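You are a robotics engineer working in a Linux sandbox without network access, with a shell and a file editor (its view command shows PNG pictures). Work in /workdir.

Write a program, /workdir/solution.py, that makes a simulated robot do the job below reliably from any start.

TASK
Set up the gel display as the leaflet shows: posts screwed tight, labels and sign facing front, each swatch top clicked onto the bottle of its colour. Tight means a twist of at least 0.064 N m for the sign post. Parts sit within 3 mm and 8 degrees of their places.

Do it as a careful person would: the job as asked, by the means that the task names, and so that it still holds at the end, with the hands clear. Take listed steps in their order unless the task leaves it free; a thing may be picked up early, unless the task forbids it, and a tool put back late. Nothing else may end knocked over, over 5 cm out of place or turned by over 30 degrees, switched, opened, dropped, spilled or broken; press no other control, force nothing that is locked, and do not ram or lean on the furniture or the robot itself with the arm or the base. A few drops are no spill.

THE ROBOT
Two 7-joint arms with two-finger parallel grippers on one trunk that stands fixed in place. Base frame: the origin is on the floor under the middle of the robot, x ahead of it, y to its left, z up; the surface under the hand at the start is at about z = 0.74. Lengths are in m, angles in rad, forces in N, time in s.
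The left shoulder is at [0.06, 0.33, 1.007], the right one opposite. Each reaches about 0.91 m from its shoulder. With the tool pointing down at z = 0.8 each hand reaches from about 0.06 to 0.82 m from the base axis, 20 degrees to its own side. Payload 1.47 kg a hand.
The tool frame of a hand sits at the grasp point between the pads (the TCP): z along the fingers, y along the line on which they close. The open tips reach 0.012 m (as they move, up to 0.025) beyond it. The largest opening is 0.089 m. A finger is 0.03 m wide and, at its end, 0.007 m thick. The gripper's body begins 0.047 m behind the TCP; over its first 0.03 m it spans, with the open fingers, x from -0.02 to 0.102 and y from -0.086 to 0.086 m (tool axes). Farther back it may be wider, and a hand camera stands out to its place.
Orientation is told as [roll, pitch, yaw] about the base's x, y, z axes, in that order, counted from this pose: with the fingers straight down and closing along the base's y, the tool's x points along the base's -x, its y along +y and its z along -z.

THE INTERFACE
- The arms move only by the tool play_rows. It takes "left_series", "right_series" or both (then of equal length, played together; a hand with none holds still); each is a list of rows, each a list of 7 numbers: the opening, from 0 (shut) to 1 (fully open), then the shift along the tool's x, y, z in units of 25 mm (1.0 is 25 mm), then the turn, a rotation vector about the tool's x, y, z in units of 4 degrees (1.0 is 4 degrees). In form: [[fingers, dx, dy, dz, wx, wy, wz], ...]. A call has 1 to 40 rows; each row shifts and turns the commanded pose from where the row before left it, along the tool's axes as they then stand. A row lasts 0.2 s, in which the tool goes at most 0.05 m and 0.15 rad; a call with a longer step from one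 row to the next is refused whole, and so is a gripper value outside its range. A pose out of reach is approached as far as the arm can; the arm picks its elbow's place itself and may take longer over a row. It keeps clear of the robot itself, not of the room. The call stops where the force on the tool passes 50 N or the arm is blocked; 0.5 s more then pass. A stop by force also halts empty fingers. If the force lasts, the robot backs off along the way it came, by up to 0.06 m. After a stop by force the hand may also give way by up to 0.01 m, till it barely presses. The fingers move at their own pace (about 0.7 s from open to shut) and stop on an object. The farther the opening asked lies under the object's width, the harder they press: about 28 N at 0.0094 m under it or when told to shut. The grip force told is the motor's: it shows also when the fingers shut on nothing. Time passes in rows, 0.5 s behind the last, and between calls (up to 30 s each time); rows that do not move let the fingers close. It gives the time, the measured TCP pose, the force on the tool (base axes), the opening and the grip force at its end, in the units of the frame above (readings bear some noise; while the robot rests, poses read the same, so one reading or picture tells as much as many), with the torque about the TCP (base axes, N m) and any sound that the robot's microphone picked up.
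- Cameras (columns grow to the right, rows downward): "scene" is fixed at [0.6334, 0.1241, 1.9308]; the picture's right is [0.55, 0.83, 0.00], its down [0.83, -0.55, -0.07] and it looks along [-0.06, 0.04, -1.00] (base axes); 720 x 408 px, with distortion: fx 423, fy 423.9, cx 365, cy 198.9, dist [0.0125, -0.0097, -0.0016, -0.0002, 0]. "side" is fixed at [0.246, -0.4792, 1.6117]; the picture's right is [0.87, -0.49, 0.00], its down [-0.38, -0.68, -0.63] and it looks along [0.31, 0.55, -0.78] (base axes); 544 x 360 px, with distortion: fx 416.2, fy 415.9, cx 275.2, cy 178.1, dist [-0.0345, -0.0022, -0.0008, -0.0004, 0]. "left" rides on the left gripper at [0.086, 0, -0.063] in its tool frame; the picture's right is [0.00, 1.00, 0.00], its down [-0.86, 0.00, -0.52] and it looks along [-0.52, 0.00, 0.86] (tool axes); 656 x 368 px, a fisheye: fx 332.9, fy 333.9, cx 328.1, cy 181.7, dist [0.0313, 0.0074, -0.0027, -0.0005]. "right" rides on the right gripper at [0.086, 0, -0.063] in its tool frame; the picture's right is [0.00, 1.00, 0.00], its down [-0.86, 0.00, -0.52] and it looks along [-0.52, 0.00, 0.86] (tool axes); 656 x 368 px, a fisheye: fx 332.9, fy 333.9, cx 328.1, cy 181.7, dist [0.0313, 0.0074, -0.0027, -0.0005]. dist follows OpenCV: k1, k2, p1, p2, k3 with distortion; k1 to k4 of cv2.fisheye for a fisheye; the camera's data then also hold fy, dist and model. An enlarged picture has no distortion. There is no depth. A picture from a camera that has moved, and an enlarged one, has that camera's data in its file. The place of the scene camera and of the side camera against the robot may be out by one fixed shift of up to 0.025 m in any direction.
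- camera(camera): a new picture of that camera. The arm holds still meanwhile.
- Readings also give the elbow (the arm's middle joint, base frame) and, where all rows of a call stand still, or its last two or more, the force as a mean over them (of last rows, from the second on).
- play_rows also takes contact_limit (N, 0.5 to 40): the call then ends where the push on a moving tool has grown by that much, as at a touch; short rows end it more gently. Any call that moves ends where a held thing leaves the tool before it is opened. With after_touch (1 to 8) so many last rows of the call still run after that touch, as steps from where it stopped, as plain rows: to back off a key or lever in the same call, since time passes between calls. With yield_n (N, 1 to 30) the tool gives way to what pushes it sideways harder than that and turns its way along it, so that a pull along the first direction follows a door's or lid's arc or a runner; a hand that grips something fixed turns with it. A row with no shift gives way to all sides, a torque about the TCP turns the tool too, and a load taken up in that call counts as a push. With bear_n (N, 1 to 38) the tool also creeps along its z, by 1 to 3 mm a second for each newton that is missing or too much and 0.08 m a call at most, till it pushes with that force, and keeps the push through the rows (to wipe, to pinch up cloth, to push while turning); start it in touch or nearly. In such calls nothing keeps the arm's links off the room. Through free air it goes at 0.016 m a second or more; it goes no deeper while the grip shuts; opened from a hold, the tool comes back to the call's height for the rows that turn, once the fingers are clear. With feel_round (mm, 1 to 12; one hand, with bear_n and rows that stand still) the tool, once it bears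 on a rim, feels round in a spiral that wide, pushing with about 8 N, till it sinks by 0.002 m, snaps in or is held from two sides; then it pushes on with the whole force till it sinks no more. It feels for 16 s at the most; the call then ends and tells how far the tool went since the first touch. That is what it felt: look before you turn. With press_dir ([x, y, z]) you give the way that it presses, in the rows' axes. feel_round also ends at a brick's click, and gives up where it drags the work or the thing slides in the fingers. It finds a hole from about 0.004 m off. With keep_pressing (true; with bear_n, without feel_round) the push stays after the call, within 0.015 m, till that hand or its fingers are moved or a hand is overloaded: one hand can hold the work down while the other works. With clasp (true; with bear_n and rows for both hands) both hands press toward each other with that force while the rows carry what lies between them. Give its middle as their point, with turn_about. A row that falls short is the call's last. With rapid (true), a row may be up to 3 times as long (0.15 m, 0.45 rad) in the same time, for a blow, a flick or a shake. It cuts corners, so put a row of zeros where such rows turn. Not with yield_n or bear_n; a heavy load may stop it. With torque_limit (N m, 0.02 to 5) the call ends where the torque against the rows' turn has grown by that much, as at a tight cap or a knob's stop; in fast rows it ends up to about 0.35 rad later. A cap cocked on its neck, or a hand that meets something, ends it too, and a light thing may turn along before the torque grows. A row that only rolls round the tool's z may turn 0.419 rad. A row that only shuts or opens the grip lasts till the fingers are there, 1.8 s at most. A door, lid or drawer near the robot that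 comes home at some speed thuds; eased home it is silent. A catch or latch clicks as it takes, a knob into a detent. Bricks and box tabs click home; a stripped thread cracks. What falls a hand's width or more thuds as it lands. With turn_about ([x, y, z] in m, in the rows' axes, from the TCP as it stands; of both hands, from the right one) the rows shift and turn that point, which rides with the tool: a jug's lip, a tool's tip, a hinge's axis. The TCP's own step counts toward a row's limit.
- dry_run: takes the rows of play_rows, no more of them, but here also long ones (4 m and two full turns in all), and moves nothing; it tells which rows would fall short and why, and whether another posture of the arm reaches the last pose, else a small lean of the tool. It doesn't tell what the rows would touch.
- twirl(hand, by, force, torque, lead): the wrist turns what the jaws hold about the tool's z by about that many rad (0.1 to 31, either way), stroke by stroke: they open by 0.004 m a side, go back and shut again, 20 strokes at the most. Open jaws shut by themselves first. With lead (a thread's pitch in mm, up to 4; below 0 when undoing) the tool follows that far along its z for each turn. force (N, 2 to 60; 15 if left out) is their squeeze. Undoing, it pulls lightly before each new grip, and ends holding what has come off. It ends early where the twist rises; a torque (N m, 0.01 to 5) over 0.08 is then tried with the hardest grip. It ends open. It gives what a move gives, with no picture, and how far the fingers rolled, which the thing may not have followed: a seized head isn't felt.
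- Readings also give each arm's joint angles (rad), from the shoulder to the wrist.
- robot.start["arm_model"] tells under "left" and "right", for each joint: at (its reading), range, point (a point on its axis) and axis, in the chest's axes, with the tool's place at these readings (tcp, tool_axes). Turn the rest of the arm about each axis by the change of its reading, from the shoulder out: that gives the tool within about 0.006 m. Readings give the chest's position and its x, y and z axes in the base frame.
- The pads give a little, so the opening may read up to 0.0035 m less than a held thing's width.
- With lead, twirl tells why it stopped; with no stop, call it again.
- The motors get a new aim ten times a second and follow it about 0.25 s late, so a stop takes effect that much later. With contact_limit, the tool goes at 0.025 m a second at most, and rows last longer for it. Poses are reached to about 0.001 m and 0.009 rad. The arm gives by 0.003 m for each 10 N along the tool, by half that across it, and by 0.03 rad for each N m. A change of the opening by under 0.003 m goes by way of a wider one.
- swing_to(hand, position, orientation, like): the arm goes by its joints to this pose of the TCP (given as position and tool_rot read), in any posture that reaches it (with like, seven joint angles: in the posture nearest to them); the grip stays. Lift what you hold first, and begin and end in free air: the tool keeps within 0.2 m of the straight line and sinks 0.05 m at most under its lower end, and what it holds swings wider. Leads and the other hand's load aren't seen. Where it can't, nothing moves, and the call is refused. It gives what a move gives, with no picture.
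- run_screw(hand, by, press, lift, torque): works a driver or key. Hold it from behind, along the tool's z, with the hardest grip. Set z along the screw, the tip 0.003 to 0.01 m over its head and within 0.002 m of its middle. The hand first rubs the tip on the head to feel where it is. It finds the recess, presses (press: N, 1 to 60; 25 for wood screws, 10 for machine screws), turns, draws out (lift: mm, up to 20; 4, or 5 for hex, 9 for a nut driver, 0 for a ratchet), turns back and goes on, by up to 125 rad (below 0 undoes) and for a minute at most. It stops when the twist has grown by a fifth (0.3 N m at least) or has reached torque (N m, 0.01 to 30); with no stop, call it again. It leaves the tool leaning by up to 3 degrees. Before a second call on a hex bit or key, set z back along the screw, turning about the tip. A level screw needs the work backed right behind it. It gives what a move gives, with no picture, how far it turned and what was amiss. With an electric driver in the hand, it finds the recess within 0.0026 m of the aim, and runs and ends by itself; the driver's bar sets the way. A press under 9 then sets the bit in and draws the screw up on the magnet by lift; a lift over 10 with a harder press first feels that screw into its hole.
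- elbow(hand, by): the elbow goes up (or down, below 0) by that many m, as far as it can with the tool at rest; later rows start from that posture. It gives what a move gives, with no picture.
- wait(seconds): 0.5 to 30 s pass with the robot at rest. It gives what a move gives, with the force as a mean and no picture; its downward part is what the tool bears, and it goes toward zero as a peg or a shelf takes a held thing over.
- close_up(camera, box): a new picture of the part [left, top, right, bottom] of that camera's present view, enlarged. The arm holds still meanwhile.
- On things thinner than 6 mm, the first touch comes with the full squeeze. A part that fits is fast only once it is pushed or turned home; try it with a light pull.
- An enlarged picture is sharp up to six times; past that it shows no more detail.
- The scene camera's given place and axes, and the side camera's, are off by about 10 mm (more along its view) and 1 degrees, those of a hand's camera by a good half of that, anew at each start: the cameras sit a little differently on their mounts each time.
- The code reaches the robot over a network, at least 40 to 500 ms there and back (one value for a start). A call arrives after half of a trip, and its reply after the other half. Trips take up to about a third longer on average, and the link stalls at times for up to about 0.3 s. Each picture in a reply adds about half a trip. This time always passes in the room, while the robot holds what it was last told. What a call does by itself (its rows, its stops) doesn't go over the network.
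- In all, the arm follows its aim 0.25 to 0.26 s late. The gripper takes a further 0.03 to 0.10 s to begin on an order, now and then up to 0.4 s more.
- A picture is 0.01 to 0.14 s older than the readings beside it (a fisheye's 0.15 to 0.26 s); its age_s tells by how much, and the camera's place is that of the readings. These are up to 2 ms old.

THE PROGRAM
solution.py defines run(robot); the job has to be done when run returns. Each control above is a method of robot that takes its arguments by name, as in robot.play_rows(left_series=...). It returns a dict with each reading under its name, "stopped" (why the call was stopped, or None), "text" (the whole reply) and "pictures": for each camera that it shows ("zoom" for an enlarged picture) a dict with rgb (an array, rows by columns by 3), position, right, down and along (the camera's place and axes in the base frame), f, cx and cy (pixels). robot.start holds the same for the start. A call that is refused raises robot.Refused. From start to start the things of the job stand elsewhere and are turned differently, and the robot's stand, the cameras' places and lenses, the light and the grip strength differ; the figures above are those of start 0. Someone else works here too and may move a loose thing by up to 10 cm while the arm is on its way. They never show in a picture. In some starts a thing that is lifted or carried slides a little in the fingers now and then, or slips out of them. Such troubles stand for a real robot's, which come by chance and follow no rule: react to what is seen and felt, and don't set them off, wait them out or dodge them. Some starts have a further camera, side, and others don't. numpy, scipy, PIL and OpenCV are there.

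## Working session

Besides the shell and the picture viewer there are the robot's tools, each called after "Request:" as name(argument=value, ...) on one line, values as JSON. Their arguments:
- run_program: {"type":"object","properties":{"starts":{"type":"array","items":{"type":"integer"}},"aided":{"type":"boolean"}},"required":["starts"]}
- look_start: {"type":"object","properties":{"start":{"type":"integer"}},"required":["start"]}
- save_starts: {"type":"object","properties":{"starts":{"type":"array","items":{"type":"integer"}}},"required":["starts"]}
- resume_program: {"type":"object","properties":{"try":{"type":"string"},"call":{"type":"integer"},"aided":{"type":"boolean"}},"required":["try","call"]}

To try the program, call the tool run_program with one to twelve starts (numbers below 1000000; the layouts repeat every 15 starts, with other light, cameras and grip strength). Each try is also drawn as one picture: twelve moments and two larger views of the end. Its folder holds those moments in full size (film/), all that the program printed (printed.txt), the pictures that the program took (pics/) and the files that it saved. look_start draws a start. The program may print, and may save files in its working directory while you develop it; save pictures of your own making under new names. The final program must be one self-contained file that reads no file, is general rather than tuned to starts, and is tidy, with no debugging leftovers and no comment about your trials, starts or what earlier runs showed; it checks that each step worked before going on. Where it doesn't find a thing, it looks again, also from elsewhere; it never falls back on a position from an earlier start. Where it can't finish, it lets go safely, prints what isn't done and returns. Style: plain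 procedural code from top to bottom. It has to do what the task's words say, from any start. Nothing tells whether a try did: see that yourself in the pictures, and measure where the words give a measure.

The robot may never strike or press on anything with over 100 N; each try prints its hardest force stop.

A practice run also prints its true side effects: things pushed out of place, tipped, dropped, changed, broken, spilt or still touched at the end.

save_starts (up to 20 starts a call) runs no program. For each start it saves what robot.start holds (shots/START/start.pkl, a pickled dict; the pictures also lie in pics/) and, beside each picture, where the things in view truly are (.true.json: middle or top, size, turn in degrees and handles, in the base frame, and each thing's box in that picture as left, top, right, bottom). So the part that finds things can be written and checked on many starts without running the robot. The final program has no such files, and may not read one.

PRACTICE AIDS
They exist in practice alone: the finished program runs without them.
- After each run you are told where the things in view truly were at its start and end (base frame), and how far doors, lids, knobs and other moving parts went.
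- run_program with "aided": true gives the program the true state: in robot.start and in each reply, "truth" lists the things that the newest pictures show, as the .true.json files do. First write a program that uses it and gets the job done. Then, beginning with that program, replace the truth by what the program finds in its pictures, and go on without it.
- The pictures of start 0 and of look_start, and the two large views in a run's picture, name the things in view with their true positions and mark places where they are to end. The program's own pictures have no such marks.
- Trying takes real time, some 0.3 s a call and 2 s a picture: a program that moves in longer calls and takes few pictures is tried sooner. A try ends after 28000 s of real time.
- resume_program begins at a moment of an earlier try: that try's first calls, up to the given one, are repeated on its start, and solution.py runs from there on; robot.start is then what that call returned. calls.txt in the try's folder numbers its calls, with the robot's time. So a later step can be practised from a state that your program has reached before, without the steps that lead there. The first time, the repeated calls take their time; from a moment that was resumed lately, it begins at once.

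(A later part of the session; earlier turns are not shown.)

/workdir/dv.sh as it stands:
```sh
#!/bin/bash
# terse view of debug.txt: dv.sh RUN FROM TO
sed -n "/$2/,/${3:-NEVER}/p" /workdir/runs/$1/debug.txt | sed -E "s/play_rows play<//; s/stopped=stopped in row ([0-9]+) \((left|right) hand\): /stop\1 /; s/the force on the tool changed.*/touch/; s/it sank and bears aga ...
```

```bash
cd /workdir && ./dv.sh 028_start113 'INSTALL riser' 'INSTALL red' | grep -v "elbow\|see_at" | cut -c1-150 | head -44; echo; ./dv.sh 028_start112 'INSTALL riser' 'SETBACK' | cut -c1-130; echo; grep -B16 -A3 "no free way" runs/028_start114/debug.txt | cut -c1-150; echo;  grep -B8 -A1 "front of the blue" runs/028_start115/debug.txt | cut -c1-150
```

```text
 154 622.5 INSTALL riser
 159 641.5 refine inspect riser pic46 share 1.00 d [ 0.1 -2.1 0. ] 0.2
 159 641.5 refine inspect riser pic46 share 1.00 d [ 0. -0. 0.] 0.0
 159 641.5 inspected riser (906.8 276.5 740.0 y167.9 l0.0) true (907 277 740 y-12 l0)
 159 641.5 close_on left riser cost 40 roll 0.25
 162 648.9 refine close_on riser pic47 share 1.00 d [-0. 0.5 0. ] 0.0
 163 652.6 close_on<take_hold cl5 z 0.7821 F [0.0, 0.1, 0.5] w 0.066
 164 654.1 width 0.0482 err [-0.4 0.2 0.7] lag [-1.2 -1.6 1. ] [-1.3 -1.6 0.2]
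 167 657.5 load pic48 share 0.97 d [-0.1 -0.2 0.3] 0.1 true-fit [0.2 1. 0.3]
 167 657.5 set_down (400.0 280.0 740.0 y60.0 l0.0)
 168 660.7 move<move {} z 0.9157 F [0.8, 0.7, 0.8] w 0.0 stop11 the held thing left the tool; the commanded pose is now the
 168 660.7 SETBACK the left hand was stopped: stopped in row 11 (left hand): the held thing left the tool; the commanded pose is now the measured one 
 177 674.6 refine survey plinth pic52 share 1.00 d [-0.1 -1.1 0. ] 0.1
 182 691.2 refine audit plinth pic54 share 1.00 d [0.4 1.4 0. ] 0.1
 184 698.7 AUDIT there 2 fitted 2
 184 698.7 found missing [] (488.1 -19.3 740.0 y-8.7 l0.0)
 184 698.7 INSTALL riser
 188 726.7 refine inspect riser pic56 share 1.00 d [3.6 1.1 0. ] 0.3
 188 726.7 refine inspect riser pic56 share 1.00 d [0. 0. 0.] 0.0
 188 726.7 inspected riser (896.8 256.9 740.0 y2.4 l0.0) true (897 257 740 y2 l0)
 188 726.7 close_on left riser cost 40 roll -0.22
 191 734.8 refine close_on riser pic57 share 0.23 d [-0.4 1.2 0. ] 0.2
 191 734.8 SETBACK the riser has moved close_on<take_hold<pick_up<fetch<work<carry_on<traced<attempt
 201 749.7 refine survey plinth pic61 share 1.00 d [-0.4 -1.4 0. ] 0.1
 207 767.7 refine audit plinth pic63 share 1.00 d [0.6 1.3 0. ] 0.2
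 209 775.1 AUDIT there 2 fitted 2
 209 775.1 found missing [] (488.3 -19.4 740.0 y-8.7 l0.0)
 209 775.1 INSTALL riser
 215 804.8 refine inspect riser pic65 share 1.00 d [ 0.3 -2.2 0. ] 0.3
 215 804.8 refine inspect riser pic65 share 1.00 d [ 0. -0. 0.] 0.0
 215 804.8 inspected riser (861.9 295.7 740.0 y2.2 l0.0) true (863 296 740 y2 l0)
 215 804.8 close_on left riser cost 30 roll -0.11
 218 812.9 refine close_on riser pic66 share 1.00 d [0.1 0.2 0. ] 0.0
 219 816.4 close_on<take_hold cl5 z 0.7806 F [-0.8, 0.1, 0.0] w 0.0662
 220 818.0 width 0.0483 err [ 0.8 -0. -0.7] lag [ 1.3 0.8 -2.3] [ 1.5 1. -1.1]
 223 821.5 load pic67 share 0.99 d [-0.1 0. -0.3] 0.7 true-fit [-0.1 -0.2 0.4]
 223 821.5 set_down (400.0 280.0 740.0 y60.0 l0.0)
 226 831.7 load pic68 share 0.99 d [-0.4 -0.1 -0.6] 1.2 true-fit [-0.3 1.1 0.8]
 228 837.4 lower<set_down cl2.0 z 0.7808 F [1.2, -1.1, -2.3] w 0.0483 stop18 touch
 238 865.5 refine inspect riser pic69 share 1.00 d [0.4 0.6 0. ] 0.3
 238 865.5 refine inspect riser pic69 share 1.00 d [0. 0. 0.] 0.0
 238 865.5 inspected riser (400.4 278.8 740.0 y60.3 l0.0) true (401 279 740 y60 l0)
 238 865.5 close_on left riser cost 0 roll -1.20
 241 876.4 refine close_on riser pic70 share 1.00 d [-0.1 0.3 0. ] 0.1

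 135 579.6 INSTALL riser
 139 598.2 refine inspect riser pic42 share 1.00 d [0.3 1.4 0. ] 0.2
 139 598.2 refine inspect riser pic42 share 1.00 d [0. 0. 0.] 0.0
 139 598.2 inspected riser (798.8 145.2 740.0 y80.3 l0.0) true (799 145 740 y80 l0)
 139 598.2 close_on left riser cost 73 roll 0.01
 142 606.3 refine close_on riser pic43 share 1.00 d [ 0.3 -0.6 0. ] 0.1
 143 609.9 close_on<take_hold cl5 z 0.8046 F [0.0, -0.7, 0.5] w 0.0435
 144 611.4 width 0.0304 err [ 0.1 0.4 -0.3] lag [ 1.2 1.3 -0. ] [0.8 0.8 0.4]
 147 614.9 load pic44 share 0.99 d [-0.3 0.4 0.7] 0.4 true-fit [-0.2 -0.6 0.3]
 147 614.9 set_down (400.0 310.0 740.0 y60.0 l0.0)
 149 623.1 load pic45 share 0.94 d [-0.3 0.5 0.7] 0.4 true-fit [-0.2 -0.8 0. ]
 151 628.9 lower<set_down cl2.0 z 0.8054 F [-0.7, -0.4, -3.5] w 0.0304 stop17 touch
 155 635.6 elbow travel<look_at<inspect {'by': 0.3} z 0.8476 F [-0.2, -0.3, 0.5] w 0.0443 [ 0.2 -0.4 -0.5 2.9 0.8 0.3 -1.5]
 157 641.3 refine inspect riser pic46 share 1.00 d [-0. 0.5 0. ] 0.1
 157 641.3 refine inspect riser pic46 share 1.00 d [0. 0. 0.] 0.0
 157 641.3 inspected riser (399.4 309.6 740.0 y59.9 l0.0) true (399 309 740 y60 l0)
 157 641.3 close_on left riser cost 0 roll -1.10
 160 653.0 refine close_on riser pic47 share 0.22 d [ 2.5 -1.5 0. ] 0.3
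 160 653.0 SETBACK the riser has moved close_on<take_hold<pick_up<fetch<work<carry_on<traced<attempt
 175 684.3 INSTALL riser
 178 702.2 refine inspect riser pic55 share 1.00 d [-0.9 0.4 0. ] 0.1
 178 702.2 refine inspect riser pic55 share 1.00 d [-0. 0. 0.] 0.0
 178 702.2 inspected riser (363.3 358.0 740.0 y59.7 l0.0) true (363 357 740 y60 l0)
 178 702.2 close_on left riser cost 0 roll -0.95
 181 713.1 refine close_on riser pic56 share 1.00 d [ 0.5 -0.8 0. ] 0.1
 182 716.7 close_on<take_hold cl5 z 0.7761 F [-0.5, 0.2, 0.0] w 0.0662
 183 718.2 width 0.0479 err [ 0.1 -0. -0.8] lag [-1.2 0.5 -0.4] [-1.2 0.8 0.4]
 186 721.8 load pic57 share 0.95 d [-0.4 0.9 -0.1] 0.5 true-fit [ 0.2 -1.4 0.8]
 187 723.2 elbow travel<seat<fetch {'by': 0.3} z 0.8011 F [0.3, 0.3, -2.6] w 0.0479 [-0.9 -0.3 0.9 2.8 0.5 0.6 0.6]
 190 735.8 load pic58 share 0.92 d [-1.1 0.6 0.4] 0.2 off 1.0 39.4 0.4 true-fit [ 0.6 -0.9 -0.2]
 190 735.8 refine seat plinth pic58 share 1.00 d [-0.3 -0.9 0. ] 0.0
 192 742.6 lower<seat cl3.0 z 0.7984 F [0.0, 0.7, -2.9] w 0.0479 stop23 touch
 193 744.5 press<seat {'bear_n': 10} z 0.798 F [-2.4, 1.6, 9.9] w 0.0479
 194 746.3 press<seat {'bear_n': 1} z 0.7983 F [0.4, -0.2, -2.0] w 0.0479
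 195 746.3 load pic59 share 0.94 d [-0.4 0.9 -0.3] 0.6 off 0.7 -0.0 0.4 true-fit [ 0.3 -0.5 0.4]
 198 751.0 refine see_at_place riser pic60 share 0.98 d [-0.2 0.4 0. ] 0.1
 198 751.0 done riser (477.6 22.1 762.0 y99.1 l0.0) true (478 22 762 y-81 l0)
 198 751.0 INSTALL red bottle
 203 772.6 refine inspect bottle pic61 share 0.99 d [0.1 0.2 0. ] 0.7
 203 772.6 refine inspect bottle pic61 share 0.99 d [0. 0. 0.] 0.0
 203 772.6 inspected red bottle (555.1 303.2 740.0 y-74.3 l0.0) true (555 303 740 y-74 l0)
 203 772.6 close_on left red bottle cost 0 roll 2.22
 206 779.7 refine close_on bottle pic62 share 0.97 d [0.5 0.1 0. ] 0.0
 207 782.7 close_on<take_hold cl5 z 0.8101 F [-0.9, -0.3, 0.0] w 0.0343
 208 784.3 width 0.0174 err [-0.1 0.6 0.5] lag [ 1.4 -0.4 -0.2] [ 0.7 0. -0.6]
 213 799.2 load pic63 share 0.95 d [ 1.2 0.3 -0.6] 1.3 off 1.4 34.2 1.3 true-fit [-0.2 -0.2 0.2]
 213 799.2 refine seat riser pic63 share 0.98 d [ 0.8 -0.1 0. ] 0.0
 215 805.3 lower<seat cl3.0 z 0.8659 F [-0.3, -0.2, 0.5] w 0.0174 stop20 touch
 216 807.2 press<seat {'bear_n': 10} z 0.8658 F [-2.8, 2.5, 8.9] w 0.0174
 217 809.1 press<seat {'bear_n': 1} z 0.8659 F [0.4, 0.2, 0.3] w 0.0174
 218 809.1 load pic64 share 0.98 d [ 0.7 0.5 -0.5] 0.8 off 1.7 -0.0 0.9 true-fit [ 0.4 -0.9 -0.1]
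 221 812.9 refine see_at_place bottle pic65 share 0.99 d [ 1.3 -0.7 0. ] 0.0
 221 812.9 done red bottle (494.5 -70.5 796.0 y99.2 l0.0) true (494 -70 796 y99 l0)
 221 812.9 INSTALL orange bottle
 223 820.2 refine inspect bottle pic66 share 1.00 d [-0.2 0.8 0. ] 2.3
 223 820.2 refine inspect bottle pic66 share 1.00 d [-0. 0. 0.] 0.0
 223 820.2 inspected orange bottle (634.8 291.8 740.0 y-117.7 l0.0) true (635 291 740 y-118 l0)
 223 820.2 close_on left orange bottle cost 0 roll -0.17
 226 829.4 refine close_on bottle pic67 share 1.00 d [ 0.3 -0.8 0. ] 0.0
 227 832.3 close_on<take_hold cl5 z 0.81 F [-0.2, 0.6, -0.7] w 0.0337
 228 833.8 width 0.0178 err [-0.3 -0. -0.2] lag [-0.3 0. -0.2] [-0.8 0.2 -0. ]
 232 845.3 load pic68 share 0.99 d [ 0.9 0.4 -0. ] 1.0 off 1.8 32.6 1.1 true-fit [ 0. -0.6 -0.4]
 232 845.3 refine seat riser pic68 share 0.96 d [-0.4 0.2 0. ] 0.0
 234 850.5 lower<seat cl3.0 z 0.8719 F [-0.5, 0.4, 0.0] w 0.0178 stop15 touch
 235 852.4 press<seat {'bear_n': 8} z 0.8658 F [-1.4, 1.5, 8.1] w 0.0178
 236 854.3 press<seat {'bear_n': 10} z 0.8657 F [-1.3, 2.3, 10.5] w 0.0178
 237 856.1 press<seat {'bear_n': 1} z 0.8658 F [-0.1, 0.0, 0.6] w 0.0178
 238 856.1 load pic69 share 0.97 d [-0.1 0.4 -0.2] 0.3 off 1.2 0.2 0.4 true-fit [ 0.6 -0.4 0.2]
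 241 860.0 refine see_at_place bottle pic70 share 1.00 d [0.5 0.9 0. ] 0.7
 241 860.0 done orange bottle (483.4 -7.4 796.0 y98.5 l0.0) true (483 -8 796 y99 l0)
 241 860.0 INSTALL yellow bottle
 243 865.6 refine inspect bottle pic71 share 1.00 d [-0.8 0.2 0. ] 6.1
 243 865.6 refine inspect bottle pic71 share 1.00 d [-0. 0. 0.] 0.0
 243 865.6 inspected yellow bottle (688.2 111.2 740.0 y-53.9 l0.0) true (688 111 740 y-54 l0)
 243 865.6 close_on left yellow bottle cost 0 roll 0.80
 246 873.4 refine close_on bottle pic72 share 0.95 d [-0.1 -0.2 0. ] 0.0
 247 876.4 close_on<take_hold cl5 z 0.81 F [0.4, 0.0, -0.1] w 0.0338
 248 878.0 width 0.0173 err [-0.5 0.3 0. ] lag [ 0.5 -0.3 0.7] [ 0.1 -0. 0.7]
 252 890.2 load pic73 share 1.00 d [ 0.4 0.4 -0.1] 0.5 off 1.2 34.8 0.4 true-fit [ 0.4 -1. -0.2]
 252 890.2 refine seat riser pic73 share 0.92 d [-0.1 -0.1 0. ] 0.6
 254 896.5 lower<seat cl3.0 z 0.866 F [-0.1, -0.1, 0.9] w 0.0173 stop20 touch
 255 898.3 press<seat {'bear_n': 10} z 0.8658 F [-1.8, 1.8, 8.6] w 0.0173
 256 900.2 press<seat {'bear_n': 1} z 0.866 F [0.4, 0.3, 0.6] w 0.0173
 257 900.2 load pic74 share 0.98 d [ 0.2 0.5 -0.2] 0.3 off 0.9 0.1 0.3 true-fit [-0.3 -1. 0.1]
 260 904.0 refine see_at_place bottle pic75 share 0.99 d [ 0.6 -0.7 0. ] 0.3
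 260 904.0 done yellow bottle (473.8 52.1 796.0 y99.5 l0.0) true (473 52 796 y99 l0)
 260 904.0 INSTALL green bottle
 262 910.5 refine inspect bottle pic76 share 0.96 d [-0.5 0.1 0. ] 6.1
 262 910.5 refine inspect bottle pic76 share 0.96 d [-0. 0. 0.] 0.0
 262 910.5 inspected green bottle (624.5 453.1 740.0 y-98.9 l0.0) true (624 453 740 y-99 l0)
 262 910.5 close_on left green bottle cost 0 roll -2.18
 265 916.8 refine close_on bottle pic77 share 1.00 d [0.3 0.1 0. ] 0.0
 266 919.9 close_on<take_hold cl5 z 0.8099 F [-0.4, 0.3, 0.6] w 0.034
 267 921.4 width 0.0177 err [-0.1 0.1 0.1] lag [-1.2 1.1 -0.1] [-1. 1.2 -0. ]
 271 933.6 load pic78 share 0.87 d [ 0.2 0.7 -0.3] 0.2 off 1.0 33.2 0.5 true-fit [-1.1 -0.7 0.2]
 271 933.6 refine seat riser pic78 share 0.93 d [-0.1 -0.7 0. ] 0.5
 273 939.6 lower<seat cl3.0 z 0.8661 F [0.1, 0.2, 0.8] w 0.0177 stop18 touch
 274 941.4 press<seat {'bear_n': 10} z 0.8658 F [-2.9, 1.0, 8.3] w 0.0177
 275 943.3 press<seat {'bear_n': 1} z 0.8663 F [1.3, -0.2, 0.5] w 0.0177
 276 943.3 load pic79 share 0.99 d [-0.1 0.5 -0.5] 0.3 off 1.0 0.4 0.6 true-fit [-0.4 -0. 0.4]
 279 947.1 refine see_at_place bottle pic80 share 0.96 d [-1. -0.1 0. ] 0.1
 279 947.1 done green bottle (462.1 113.2 796.0 y99.3 l0.0) true (462 113 796 y100 l0)
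 279 947.1 INSTALL red top
 283 965.5 refine inspect top pic81 share 0.86 d [-0.1 -0.4 0. ] 0.0
 284 967.2 elbow travel<look_at<inspect {'by': 0.3} z 0.8184 F [-0.8, 0.0, -0.1] w 0.0397 [ 0.8 0.1 -0.6 2.7 -0.5 -0.2 -1.4]
 286 975.2 refine inspect top pic82 share 0.78 d [-0.1 -0. 0. ] 0.0
 286 975.2 refine inspect top pic82 share 0.95 d [ 0. -0. 0.] 0.0
 286 975.2 inspected red top (508.8 -176.5 740.0 y-126.4 l0.0) true (508 -176 740 y-125 l0)
 286 975.2 close_on right red top cost 0 roll -0.34
 289 982.5 refine close_on top pic83 share 0.94 d [ 0.1 -0.1 0. ] 0.8
 290 985.8 close_on<take_hold cl5 z 0.7662 F [1.0, 0.4, -0.1] w 0.0397
 291 987.3 width 0.0234 err [ 0.1 0.6 -0.7] lag [ 0.1 0.3 -0.3] [ 0.6 -0.2 0.4]
 294 996.4 play_rows move<travel<seat {} z 0.948 F [0.6, 0.9, -0.1] w 0.0277 heard=thud
 295 998.0 DROP red top row 20 of 42 (-154.4 19.8 181.8 y76.5 l0.0) thud 0.0
 295 998.0 SETBACK dropped move<travel<seat<fetch<work<carry_on<traced<attempt

 206  748.5   width 0.0176 err [0.9 0.2 0.3] lag [-1.1  0.1 -0.4] [-1.  -0.9 -0.5]
 211  761.4   load pic59 share 0.99 d [0.8 0.1 4.7] 0.9 off 2.1 29.7 0.8 true-fit [ 0.2 -0.1 -0.3]
 211  761.4   refine seat riser pic59 share 0.99 d [-0.3  0.1  0. ] 0.2
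 213  765.9   play_rows play<lower<seat {'contact_limit': 3.0} z 0.8788 F [0.0, 0.4, 0.2] w 0.0176 stopped=stopped in row 13 (left hand): the force on
 214  767.7   play_rows play<press<seat {'bear_n': 8} z 0.8784 F [-0.6, 0.9, 6.8] w 0.0176
 215  784.5   play_rows play<press<seat {'bear_n': 8, 'feel_round': 3} z 0.8774 F [0.4, -1.3, 7.6] w 0.0176 the left tool went since the first touch=[
 216  786.2   play_rows play<press<seat {'bear_n': 10} z 0.8772 F [0.6, 0.6, 8.4] w 0.0176
 217  788.0   play_rows play<press<seat {'bear_n': 1} z 0.8775 F [2.5, 0.3, 1.5] w 0.0176
 218  788.0   load pic60 share 1.00 d [-4.4  0.1 -0.1] 4.2 off 4.9 7.0 4.1 true-fit [ 0.8  0.6 -0.1]
 219  790.1   play_rows play<raise_load<seat {'contact_limit': 6} z 0.8906 F [-0.1, -0.3, -0.4] w 0.0176
 224  802.0   load pic62 share 0.95 d [-4.6  0.2 -0.5] 4.8 off 4.2 33.5 4.7 true-fit [0.4 0.4 0.4]
 224  802.0   refine seat riser pic62 share 0.96 d [-1.1  0.3  0. ] 0.0
 226  808.2   play_rows play<lower<seat {'contact_limit': 3.0} z 0.8706 F [0.4, 0.4, 0.5] w 0.0176 stopped=stopped in row 20 (left hand): the force on
 227  810.0   play_rows play<press<seat {'bear_n': 10} z 0.8706 F [-3.1, 0.9, 9.2] w 0.0176
 228  811.8   play_rows play<press<seat {'bear_n': 1} z 0.8707 F [-0.9, 0.1, 0.1] w 0.0176
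 229  811.8   load pic63 share 1.00 d [-0.3 -0.1 -0.3] 0.3 off 0.9 0.4 0.4 true-fit [0.3 0.3 0.5]
 231  815.1 SETBACK no free way for the right hand route<travel<rest<fetch<install<work<carry_on<traced<attempt
 243  840.5   refine survey plinth pic67 share 1.00 d [-0.8  0.2  0. ] 0.1
 246  852.4   elbow travel<audit<survey {'by': 0.3} z 1.0243 F [0.3, 1.0, 0.4] w 0.0396 [ 0.5 -0.6  0.1  2.5  0.1  1.   2.4]
 248  857.5   refine audit plinth pic69 share 1.00 d [-0.2  0.2  0. ] 0.0

  35  129.8 calibrated right (499.4 145.6 740.0 y-21.8 l0.0) true (499 145 740 y-22 l0)
  35  129.8   align tie_scene pic15 share 1.00 p [ 0.   0.1  0.   4.3 -3.5  0.3]
  35  129.8 found missing [] (499.4 145.6 740.0 y-21.8 l0.0)
  35  129.8 ASIDE blue top
  38  164.2   refine inspect top pic16 share 0.00 d [ 0.3  1.  -0.3] 2.9
  40  170.9   refine inspect top pic17 share 0.00 d [ 0.5  0.6 -0.9] 2.7
  42  177.6   refine inspect top pic18 share 0.77 d [-0.8  0.6  0. ] 0.0
  45  190.3   refine inspect top pic19 share 0.57 d [0.1 1.3 0. ] 0.0
  45  190.3 SETBACK the front of the blue top was not made out inspect<move_aside<bring_plinth<work<carry_on<traced<attempt<attempt
  55  209.5   refine survey plinth pic23 share 1.00 d [-0.  0.  0.] 0.0
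```

```bash
cd /workdir && cat build.sh && wc -l s*.py && cat s1_geom.py
```

```text
#!/bin/bash
cd /workdir; cat s1_geom.py s2_vision.py s3_motion.py s4_find.py s5_job.py "$@" > solution.py; python3 -m pyflakes solution.py 2>/dev/null; python3 -c "import solution"
   232 s1_geom.py
   233 s2_vision.py
   326 s3_motion.py
   445 s4_find.py
   625 s5_job.py
    13 shares.py
  1989 solution.py
  3863 total
"""Sets up the gel display: posts, riser, back bottles and tops, front bottles and tops, sign.

Lengths are in m and angles in rad. A pose is a 4 x 4 matrix in the base frame. A part's own
frame has its origin in the middle of its foot, z up and its front toward -y.
"""
import functools
import itertools

import cv2
import numpy as np
from scipy.optimize import linear_sum_assignment
from scipy.spatial import ConvexHull
from scipy.spatial.transform import Rotation

MM = 0.001
UP = np.array([0.0, 0.0, 1.0])
TABLE_Z = 0.74
HALF_TURN = np.diag([-1.0, -1.0, 1.0, 1.0])

# ---------------------------------------------------------------- poses


def pose(position=(0, 0, 0), turn=(0, 0, 0)):
    T = np.eye(4)
    T[:3, :3] = cv2.Rodrigues(np.array(turn, float))[0]
    T[:3, 3] = position
    return T


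def standing(x, y, yaw=0.0, z=TABLE_Z):
    return pose((x, y, z), (0, 0, yaw))


def spun(angle):
    return pose(turn=(0, 0, angle))


def inv(T):
    return np.linalg.inv(T)


def apply(T, points):
    return np.asarray(points, float) @ T[:3, :3].T + T[:3, 3]


def shifted(T, by):
    return pose(by) @ T


def swivelled(T, angle):
    """A pose turned about the upright through its origin."""
    return pose(T[:3, 3], (0, 0, angle)) @ pose(-T[:3, 3]) @ T


def turn_of(T):
    return Rotation.from_matrix(T[:3, :3]).as_rotvec()


def yaw_of(T):
    return np.arctan2(T[1, 0], T[0, 0])


def lean_of(T):
    return np.arccos(np.clip(T[2, 2], -1, 1))


def apart(A, B):
    """The distance and the angle between two poses."""
    return norm(A[:3, 3] - B[:3, 3]), norm(turn_of(inv(A) @ B))


def lies(T):
    return lean_of(T) > 1


def norm(v):
    return np.linalg.norm(v, axis=-1)


def unit(v):
    return v / norm(v)[..., None]


def wrap(angle):
    return (angle + np.pi) % (2 * np.pi) - np.pi


# ---------------------------------------------------------------- shapes (given in mm)


def oblong(a, b, z):
    """A level rectangle with half sides a and b."""
    return np.array([[a, b, z], [-a, b, z], [-a, -b, z], [a, -b, z]]) * MM


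def ring(r, z, at=(0, 0), power=2):
    """A level circle or, with a higher power, a rounded square."""
    way = np.exp(1j * np.arange(32) * np.pi / 16)
    way *= r * (abs(way.real) ** power + abs(way.imag) ** power) ** (-1 / power)
    return np.c_[way.real + at[0], way.imag + at[1], np.full(32, z)] * MM


def panel(x0, x1, z0, z1, y):
    """An upright rectangle that faces the front."""
    return np.array([[x0, y, z0], [x1, y, z0], [x1, y, z1], [x0, y, z1]]) * MM


def nail():
    """A swatch nail: a shell bent round an upright axis, with its bulge toward the front."""
    levels = ((0.63, 13.4), (0.97, 17), (1.0, 25), (0.82, 30), (0.58, 33.5), (0.27, 36.4))
    return np.array([(r * np.sin(t), 6.7 - r * np.cos(t), z)
                     for half, z in levels for t in np.linspace(-half, half, 7) for r in (7.3, 8.5)]) * MM


def solid(paint, *rings):
    """A convex body round these points."""
    hull = ConvexHull(np.vstack(rings))
    corners = hull.points[hull.vertices]
    middle = (corners.max(0) + corners.min(0)) / 2
    return {'paint': paint, 'corners': corners, 'planes': np.unique(hull.equations.round(6), axis=0),
            'middle': middle, 'radius': norm(corners - middle).max()}


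def rod(paint, r, z0, z1, at=(0, 0)):
    return solid(paint, ring(r, z0, at), ring(r, z1, at))


def block(paint, x, y, z):
    return solid(paint, np.array(list(itertools.product(x, y, z))) * MM)


def placed(solids, T):
    """The solids, carried to a pose."""
    return [dict(body, corners=apply(T, body['corners']), planes=body['planes'] @ inv(T), middle=apply(T, body['middle']))
            for body in solids]


def gap(these, those, enough=0.03):
    """At least how far apart two sets of solids are; below zero where they overlap."""
    least = enough
    for a, b in itertools.product(these, those):
        apart = a['middle'] - b['middle']
        if apart @ apart < (a['radius'] + b['radius'] + max(least, 0)) ** 2:
            least = min(least, max((p['corners'] @ q['planes'][:, :3].T + q['planes'][:, 3]).min(0).max()
                                   for p, q in ((a, b), (b, a))))
    return least


def mark(paint, outline):
    """A flat outline on a face, counter-clockwise as seen from outside."""
    normal = np.cross(outline, np.roll(outline, -1, 0)).sum(0)
    return {'paint': paint, 'outline': outline, 'normal': unit(normal)}


SLOTS_X = (-93, -31, 31, 93)
FRONT_Y, BACK_Y = -46, 18
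PEGS = ((-62, BACK_Y), (62, BACK_Y))
STUDS = ((-110.2, 61.2), (110.2, 61.2))

# 'own' stands for the colour of a bottle or top.
SHAPES = {
    'leaflet': {
        'solids': [solid('cream', panel(-210, 210, 0, 1, 0), panel(-210, 210, 0, 262, 151.5))],
        'marks': []},
    'holder': {
        'solids': [block('slate', (-135, 135), (-45, 45), (0, 10))],
        'marks': []},
    'plinth': {
        'solids': [block('cream', (-140, 140), (-76, 76), (1, 21.8))]
        + [rod('brass', 4.6, 22, 33.5, at) for at in PEGS] + [rod('brass', 2.8, 22, 33, at) for at in STUDS],
        'marks': [mark('cream', oblong(140, 76, 21.8))]
        + [mark('shade', ring(15.6, 22, (x, FRONT_Y), 10)) for x in SLOTS_X]},
    'riser': {
        'solids': [block('rose', (-125, 125), (-24, 24), (1, 41.8))],
        'marks': [mark('rose', oblong(125, 23.9, 41.8))] + [mark('rose', ring(15.6, 42, (x, 0), 10)) for x in SLOTS_X]},
    'bottle': {
        'solids': [solid('own', *(ring(r, z, power=4.85) for r, z in
                                  ((13.8, 0), (15, 3), (15, 33.5), (14.2, 37.1), (12.5, 38.9)))),
                   solid('black', ring(8.87, 40.3), ring(8.87, 70.8), ring(7.8, 72))],
        'marks': [mark('white', panel(-10, 10, 13.3, 31.7, -15.4))]},
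    'top': {
        'solids': [rod('collar', 12, 0.3, 12.8), solid('own', nail())],
        'marks': [mark('own', ring(11.4, 13.4)), mark('collar', ring(12, 0.2)[::-1]), mark('shade', ring(9.2, 0.1)[::-1])]},
    'post': {
        'solids': [solid('brass', ring(6.8, 13.5), ring(6.8, 149.6), ring(6.4, 150.2)),
                   solid('shine', ring(6.4, 0), ring(6.9, 0.6), ring(6.9, 12.6)),
                   solid('shine', ring(2.85, 150.2), ring(2.85, 157.4), ring(1.8, 158.9))],
        'marks': [mark('shine', ring(6.8, 150.1))]},
    'sign': {
        'solids': [block('plum', (-127.9, 127.9), (-6.7, 6.7), (3, 54.6))],
        'marks': [mark('white', panel(-122.6, 122.6, 4.5, 50.4, -7.2))]},
}

SMALL = ('bottle', 'top', 'post')


def middle_of(kind, T):
    return apply(T, SHAPES[kind]['solids'][0]['middle'])


def foot_of(kind, T):
    """The point under a part's middle that is level with its lowest corner."""
    return np.r_[middle_of(kind, T)[:2], min(apply(T, body['corners'])[:, 2].min() for body in SHAPES[kind]['solids'])]


def resting(kind, T):
    """A part's pose, moved so that it rests on the origin."""
    return shifted(T, -foot_of(kind, T))


# Ranges of hue (degrees), saturation and brightness, with the table's grey counted as 1.
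PAINTS = {
    'red': ((-11, 8), (0.42, 1), (0.25, 9)),
    'orange': ((9, 31), (0.45, 1), (0.55, 9)),
    'yellow': ((42, 62), (0.42, 1), (0.7, 9)),
    'green': ((85, 140), (0.25, 1), (0.25, 9)),
    'teal': ((165, 200), (0.3, 1), (0.25, 9)),
    'blue': ((210, 245), (0.33, 1), (0.25, 9)),
    'purple': ((255, 295), (0.28, 1), (0.25, 9)),
    'pink': ((-38, -11), (0.2, 0.6), (0.75, 9)),
    'brass': ((27, 48), (0.19, 0.75), (0.3, 1.3)),
    'shine': ((27, 48), (0.19, 0.75), (0.3, 9)),
    'rose': ((-3, 27), (0.12, 0.38), (0.7, 9)),
    'plum': ((-55, -8), (0.18, 0.7), (0.2, 0.9)),
    'slate': ((-60, 300), (0, 0.3), (0.25, 0.67)),
    'black': ((-60, 300), (0, 0.5), (0, 0.5)),
    'cream': ((10, 75), (0.025, 0.2), (1.2, 9)),
    'collar': ((-60, 300), (0, 0.2), (1.2, 9)),
    'shade': ((-60, 300), (0, 1), (0, 1.2)),
    'grey': ((-60, 300), (0, 0.15), (0.6, 9)),
    'white': ((-60, 300), (0, 0.25), (0.7, 9)),
}
```

```bash
cd /workdir && cat s2_vision.py
```

```text
# ---------------------------------------------------------------- measuring in pictures


def camera_pose(picture):
    U, _, V = np.linalg.svd(np.c_[picture['right'], picture['down'], picture['along']])
    T = pose(picture['position'])
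    T[:3, :3] = U @ V
    return T


def pixels(view, points):
    """Where points, given in the camera's frame, lie in an enlarged picture."""
    return points[..., :2] / np.maximum(points[..., 2:], 0.005) * view['f'] + view['centre']


def project(view, points):
    return pixels(view, apply(inv(view['pose']), points))


def inside(view, uv, margin=2):
    size = np.array(view['rgb'].shape[1::-1])
    return ((uv > margin) & (uv < size - 1 - margin)).all(-1)


def sample(image, uv):
    flat = uv.reshape(-1, 2).astype(np.float32)
    grid = np.resize(flat, (-(-len(flat) // 512), 512, 2))
    values = cv2.remap(image, grid, None, cv2.INTER_LINEAR, borderMode=cv2.BORDER_REPLICATE)
    return values.reshape(-1, *image.shape[2:])[:len(flat)].reshape(*uv.shape[:-1], *image.shape[2:])


def hidden(eye, points, solids, grow=0.0):
    """Which points lie behind or in one of the solids."""
    out = np.zeros(len(points), bool)
    rays = points - eye
    ways = unit(rays)
    for body in solids:
        middle = body['middle'] - eye
        near = middle @ middle - (ways @ middle) ** 2 < (body['radius'] + max(grow, 0)) ** 2
        if near.any():
            height = body['planes'][:, :3] @ eye + body['planes'][:, 3] - grow
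            rate = rays[near] @ body['planes'][:, :3].T + 1e-12
            enter = np.where(rate < 0, -height / rate, 0).max(1)
            leave = np.where(rate > 0, -height / rate, 1).min(1)
            out[near] |= np.maximum(enter, 0) < np.minimum(leave, 1)
    return out


def edges(shape, view, T, screens):
    """Points along the visible edges of a shape whose pose in the camera's frame is T.

    Gives the points in the shape's frame, the outward normals in the picture and the paints.
    """
    loops = []
    for body in shape['solids']:
        corners = body['corners']
        if apply(T, corners)[:, 2].min() > 0.005:
            order = cv2.convexHull(pixels(view, apply(T, corners)).astype(np.float32), returnPoints=False)
            loops.append((corners[order[:, 0]], body['paint']))
    for flat in shape['marks']:
        seen = apply(T, flat['outline'])
        if unit(seen.mean(0)) @ T[:3, :3] @ flat['normal'] < -0.15 and seen[:, 2].min() > 0.005:
            loops.append((flat['outline'], 'white' if flat['paint'] == 'cream' else flat['paint']))
    points, normals, paints = [np.zeros((0, 3))], [np.zeros((0, 2))], []
    for loop, paint in loops:
        loop = np.vstack([loop, loop[:1]])
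        uv = pixels(view, apply(T, loop))
        side = np.diff(uv, axis=0)
        way = np.r_[0, np.cumsum(norm(side))]
        at = np.linspace(0, way[-1], int(np.clip(way[-1] / 5, 8, 400)), endpoint=False) + 0.5
        sense = np.sign((uv[:-1, 0] * side[:, 1] - uv[:-1, 1] * side[:, 0]).sum())
        along = side[np.searchsorted(way, at).clip(1, len(side)) - 1]
        points.append(np.stack([np.interp(at, way, c) for c in loop.T], 1))
        normals.append(unit(along[:, ::-1] + 1e-9) * [sense, -sense])
        paints += [paint] * len(at)
    points, normals, paints = np.vstack(points), np.vstack(normals), np.array(paints)
    seen = apply(T, points)
    keep = inside(view, pixels(view, seen), 4)
    keep &= ~hidden(inv(T)[:3, 3], points, shape['solids'], -0.3 * MM)
    keep &= ~hidden(view['pose'][:3, 3], apply(view['pose'], seen), screens, 0.3 * MM)
    return points[keep], normals[keep], paints[keep]


def edge_strengths(view, uv, normals, paints, step):
    """For each edge point, how strong an edge lies at each of 33 steps along its normal."""
    image = cv2.GaussianBlur(view['rgb'], (0, 0), max(0.7, 0.6 * step))
    across = np.arange(-17, 18)[None, :, None] * step * normals[:, None]
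    along = normals[:, None, ::-1] * [1, -1]
    colour = np.mean([sample(image, uv[:, None] + across + k * along) for k in (-1.7, 0, 1.7)], 0)
    drop = colour[:, :-2] - colour[:, 2:]
    chroma = colour.max(2) - colour.min(2)
    light = colour.min(2)
    strength = np.select([(paints == paint)[:, None] for paint in ('brass', 'white', 'black')],
                         [chroma[:, :-2] - chroma[:, 2:], light[:, :-2] - light[:, 2:], -drop.min(2)], norm(drop) / 1.7)
    return np.maximum(strength, 0) / (colour[:, 1:-1].max(2) + 0.08) / min(step, 1.5)


def align(shape, views, place, spread, reach, screens=()):
    """Finds the numbers p that lay a shape's edges on those of the pictures.

    place(p, view) is the shape's pose in that view's camera frame, spread is how far each
    number may lie from zero, and reach is how far the edges are looked for at first.
    Gives p and the share of the visible edges that were found.
    """
    spread = np.array(spread, float)
    p, steps, share = np.zeros(len(spread)), np.arange(-16, 17), 0.0
    for width in list(np.geomspace(reach, 0.8 * MM, 2 + int(np.log2(reach / MM)))) + [0.8 * MM]:
        slopes, strengths = [], []
        for view in views:
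            T = place(p, view)
            points, normals, paints = edges(shape, view, T, list(screens) + view['screens'])
            if len(points) < 12:
                continue
            uv = pixels(view, apply(T, points))
            step = max(0.4, width * view['f'] / np.median(apply(T, points)[:, 2]) / 12)
            moves = [pixels(view, apply(place(p + d, view), points)) - uv for d in np.eye(len(p)) * 1e-5]
            slopes.append(np.stack([(move * normals).sum(1) for move in moves], 1) / 1e-5 / step)
            strengths.append(edge_strengths(view, uv, normals, paints, step))
        if not slopes:
            return p, 0.0
        slope, strength = np.vstack(slopes), np.vstack(strengths) ** 2
        change = np.zeros(len(p))
        for blur in np.geomspace(8, 2.5, 10):
            weight = strength * np.exp(-0.5 * ((steps - (slope @ change)[:, None]) / blur) ** 2)
            total = weight.sum(1) + 1e-12
            trust = total / (total + 0.02) / blur ** 2
            stiffness = slope.T @ (slope * trust[:, None]) + np.diag(spread ** -2)
            change = np.linalg.solve(stiffness, slope.T @ (trust * (weight @ steps) / total) - p / spread ** 2)
        p = p + change
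        close = np.abs(steps - (slope @ change)[:, None]) < 5
        share = np.mean((strength * close).max(1) > np.maximum(0.04 ** 2, 0.3 * strength.max(1)))
    return p, share


def refine(kind, views, T, shift, spin, reach, screens=(), rise=0.0):
    """Refines a part's pose, which may be off by about this level shift, spin about the upright, and rise."""
    tumble = spin if kind == 'top' and lies(T) else 0    # a top lies at any lean and roll
    spread = np.array((shift, shift, rise, spin, tumble, tumble))
    free, foot, level = np.flatnonzero(spread), foot_of(kind, T), np.cross(UP, T[:3, 2])

    def moved(p):
        *by, yaw, lean, roll = np.bincount(free, p, 6)
        return shifted(resting(kind, spun(yaw) @ pose(turn=lean * level) @ T @ spun(roll)), foot + by)

    p, share = align(SHAPES[kind], views, lambda p, view: inv(view['pose']) @ moved(p), spread[free], reach, screens)
    return moved(p), share


def chart(views, centre, half, cell):
    """What one camera's pictures show, redrawn as if it looked straight down; a pixel is a cell at the centre's height."""
    eye = views[0]['pose'][:3, 3]
    count = int(half / cell)
    steps = np.arange(-count, count + 1) * cell
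    points = centre + np.stack([*np.meshgrid(steps, -steps), np.zeros((len(steps), len(steps)))], -1)
    rgb, known = np.zeros(points.shape, np.float32), np.zeros(points.shape[:2], bool)
    for view in views:
        uv = project(view, points)
        seen = inside(view, uv)
        blur = 0.35 * cell * view['f'] / norm(centre - eye)
        rgb[seen] = sample(cv2.GaussianBlur(view['rgb'], (0, 0), blur), uv)[seen]
        known |= seen
    return dict(views[0], rgb=rgb, f=(eye - centre)[2] / cell, pose=pose(eye, (np.pi, 0, 0)),
                centre=count + (eye - centre)[:2] * (1, -1) / cell), known & rgb.any(2)


def fill(image, view, points, value):
    """Paints the outline of some points into an image that belongs to a view."""
    if apply(inv(view['pose']), points)[:, 2].min() > 0.005:
        outline = cv2.convexHull(np.round(16 * project(view, points)).clip(-1e6, 1e6).astype(np.int32))
        cv2.fillConvexPoly(image, outline, value, shift=4)


def painted(rgb, paint):
    """Which pixels have this paint, in a picture balanced on the table's grey."""
    hsv = cv2.cvtColor(rgb.astype(np.float32), cv2.COLOR_RGB2HSV)
    hsv[..., 0] = (hsv[..., 0] + 60) % 360 - 60
    low, high = np.array(PAINTS[paint]).T
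    return ((hsv >= low) & (hsv <= high)).all(-1)


def slender(mask, kind, cell):
    """A mask of paint without the stretches that are too broad for a small part."""
    if kind not in SMALL:
        return mask
    size = int(3 * np.ptp(SHAPES[kind]['solids'][0]['corners'][:, 0]) / cell)
    broad = cv2.blur(np.float32(mask), (size, size)) > 0.65
    return mask & (cv2.dilate(np.uint8(broad), np.ones((size, size))) == 0)


def match(views, kind, colour, poses, reach, screens=()):
    """Out of these poses, each shifted by up to reach, the one that best covers the part's paints.

    Gives that pose, the area in view that it explains less that which it doesn't, and the share of this in the whole.
    """
    shape = SHAPES[kind]
    cell = MM if kind in SMALL else 3 * MM
    flat, known = chart(views, middle_of(kind, poses[0]), reach + 2.5 * shape['solids'][0]['radius'] + 0.04, cell)
    covered = np.zeros(known.shape, np.uint8)
    for screen in list(screens) + flat['screens']:
        fill(covered, flat, screen['corners'], 1)
    known &= cv2.dilate(covered, np.ones((3, 3))) == 0
    paints = list(dict.fromkeys(piece['paint'] for piece in shape['solids'] + shape['marks']))
    masks = []
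    for paint in paints:
        mask = painted(flat['rgb'] / flat['grey'], colour if paint == 'own' else paint)
        if paint in ('own', 'brass', 'shine'):
            mask = slender(mask, kind, cell)
        masks.append(np.float32(known * np.where(mask, *{'collar': (0.4, 0), 'shade': (0, 0)}.get(paint, (1, -1)))))
    foreign = masks[paints.index('own') if 'own' in paints else 0] > 0
    span, best = int(reach / cell), (None, -np.inf, -1.0)
    for T in poses:
        drawn = np.zeros(known.shape, np.uint8)
        for piece in sorted(shape['solids'], key=lambda piece: -norm(apply(T, piece['middle']) - flat['pose'][:3, 3])):
            fill(drawn, flat, apply(T, piece['corners']), 1 + paints.index(piece['paint']))
        for piece in shape['marks']:
            if (flat['pose'][:3, 3] - apply(T, piece['outline'][0])) @ T[:3, :3] @ piece['normal'] > 0:
                fill(drawn, flat, apply(T, piece['outline']), 1 + paints.index(piece['paint']))
        inner = drawn[span:-span, span:-span]
        border = cv2.dilate(np.uint8(inner > 0), np.ones((7, 7)))
        x, y, w, h = cv2.boundingRect(border)
        if not w:
            continue
        inner, border = inner[y:y + h, x:x + w], border[y:y + h, x:x + w] & (inner[y:y + h, x:x + w] == 0)
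        window = np.s_[y:y + h + 2 * span, x:x + w + 2 * span]
        score = -cv2.matchTemplate(np.float32(foreign[window]), np.float32(border), cv2.TM_CCORR)
        for k, mask in enumerate(masks):
            score += cv2.matchTemplate(mask[window], np.float32(inner == k + 1), cv2.TM_CCORR)
        _, area, _, (u, v) = cv2.minMaxLoc(score)
        if area / flat['f'] ** 2 > best[1]:
            shift = np.array([u - span, span - v, 0]) * cell
            best = shifted(T, shift), area / flat['f'] ** 2, area / np.count_nonzero(inner)
    return best
```

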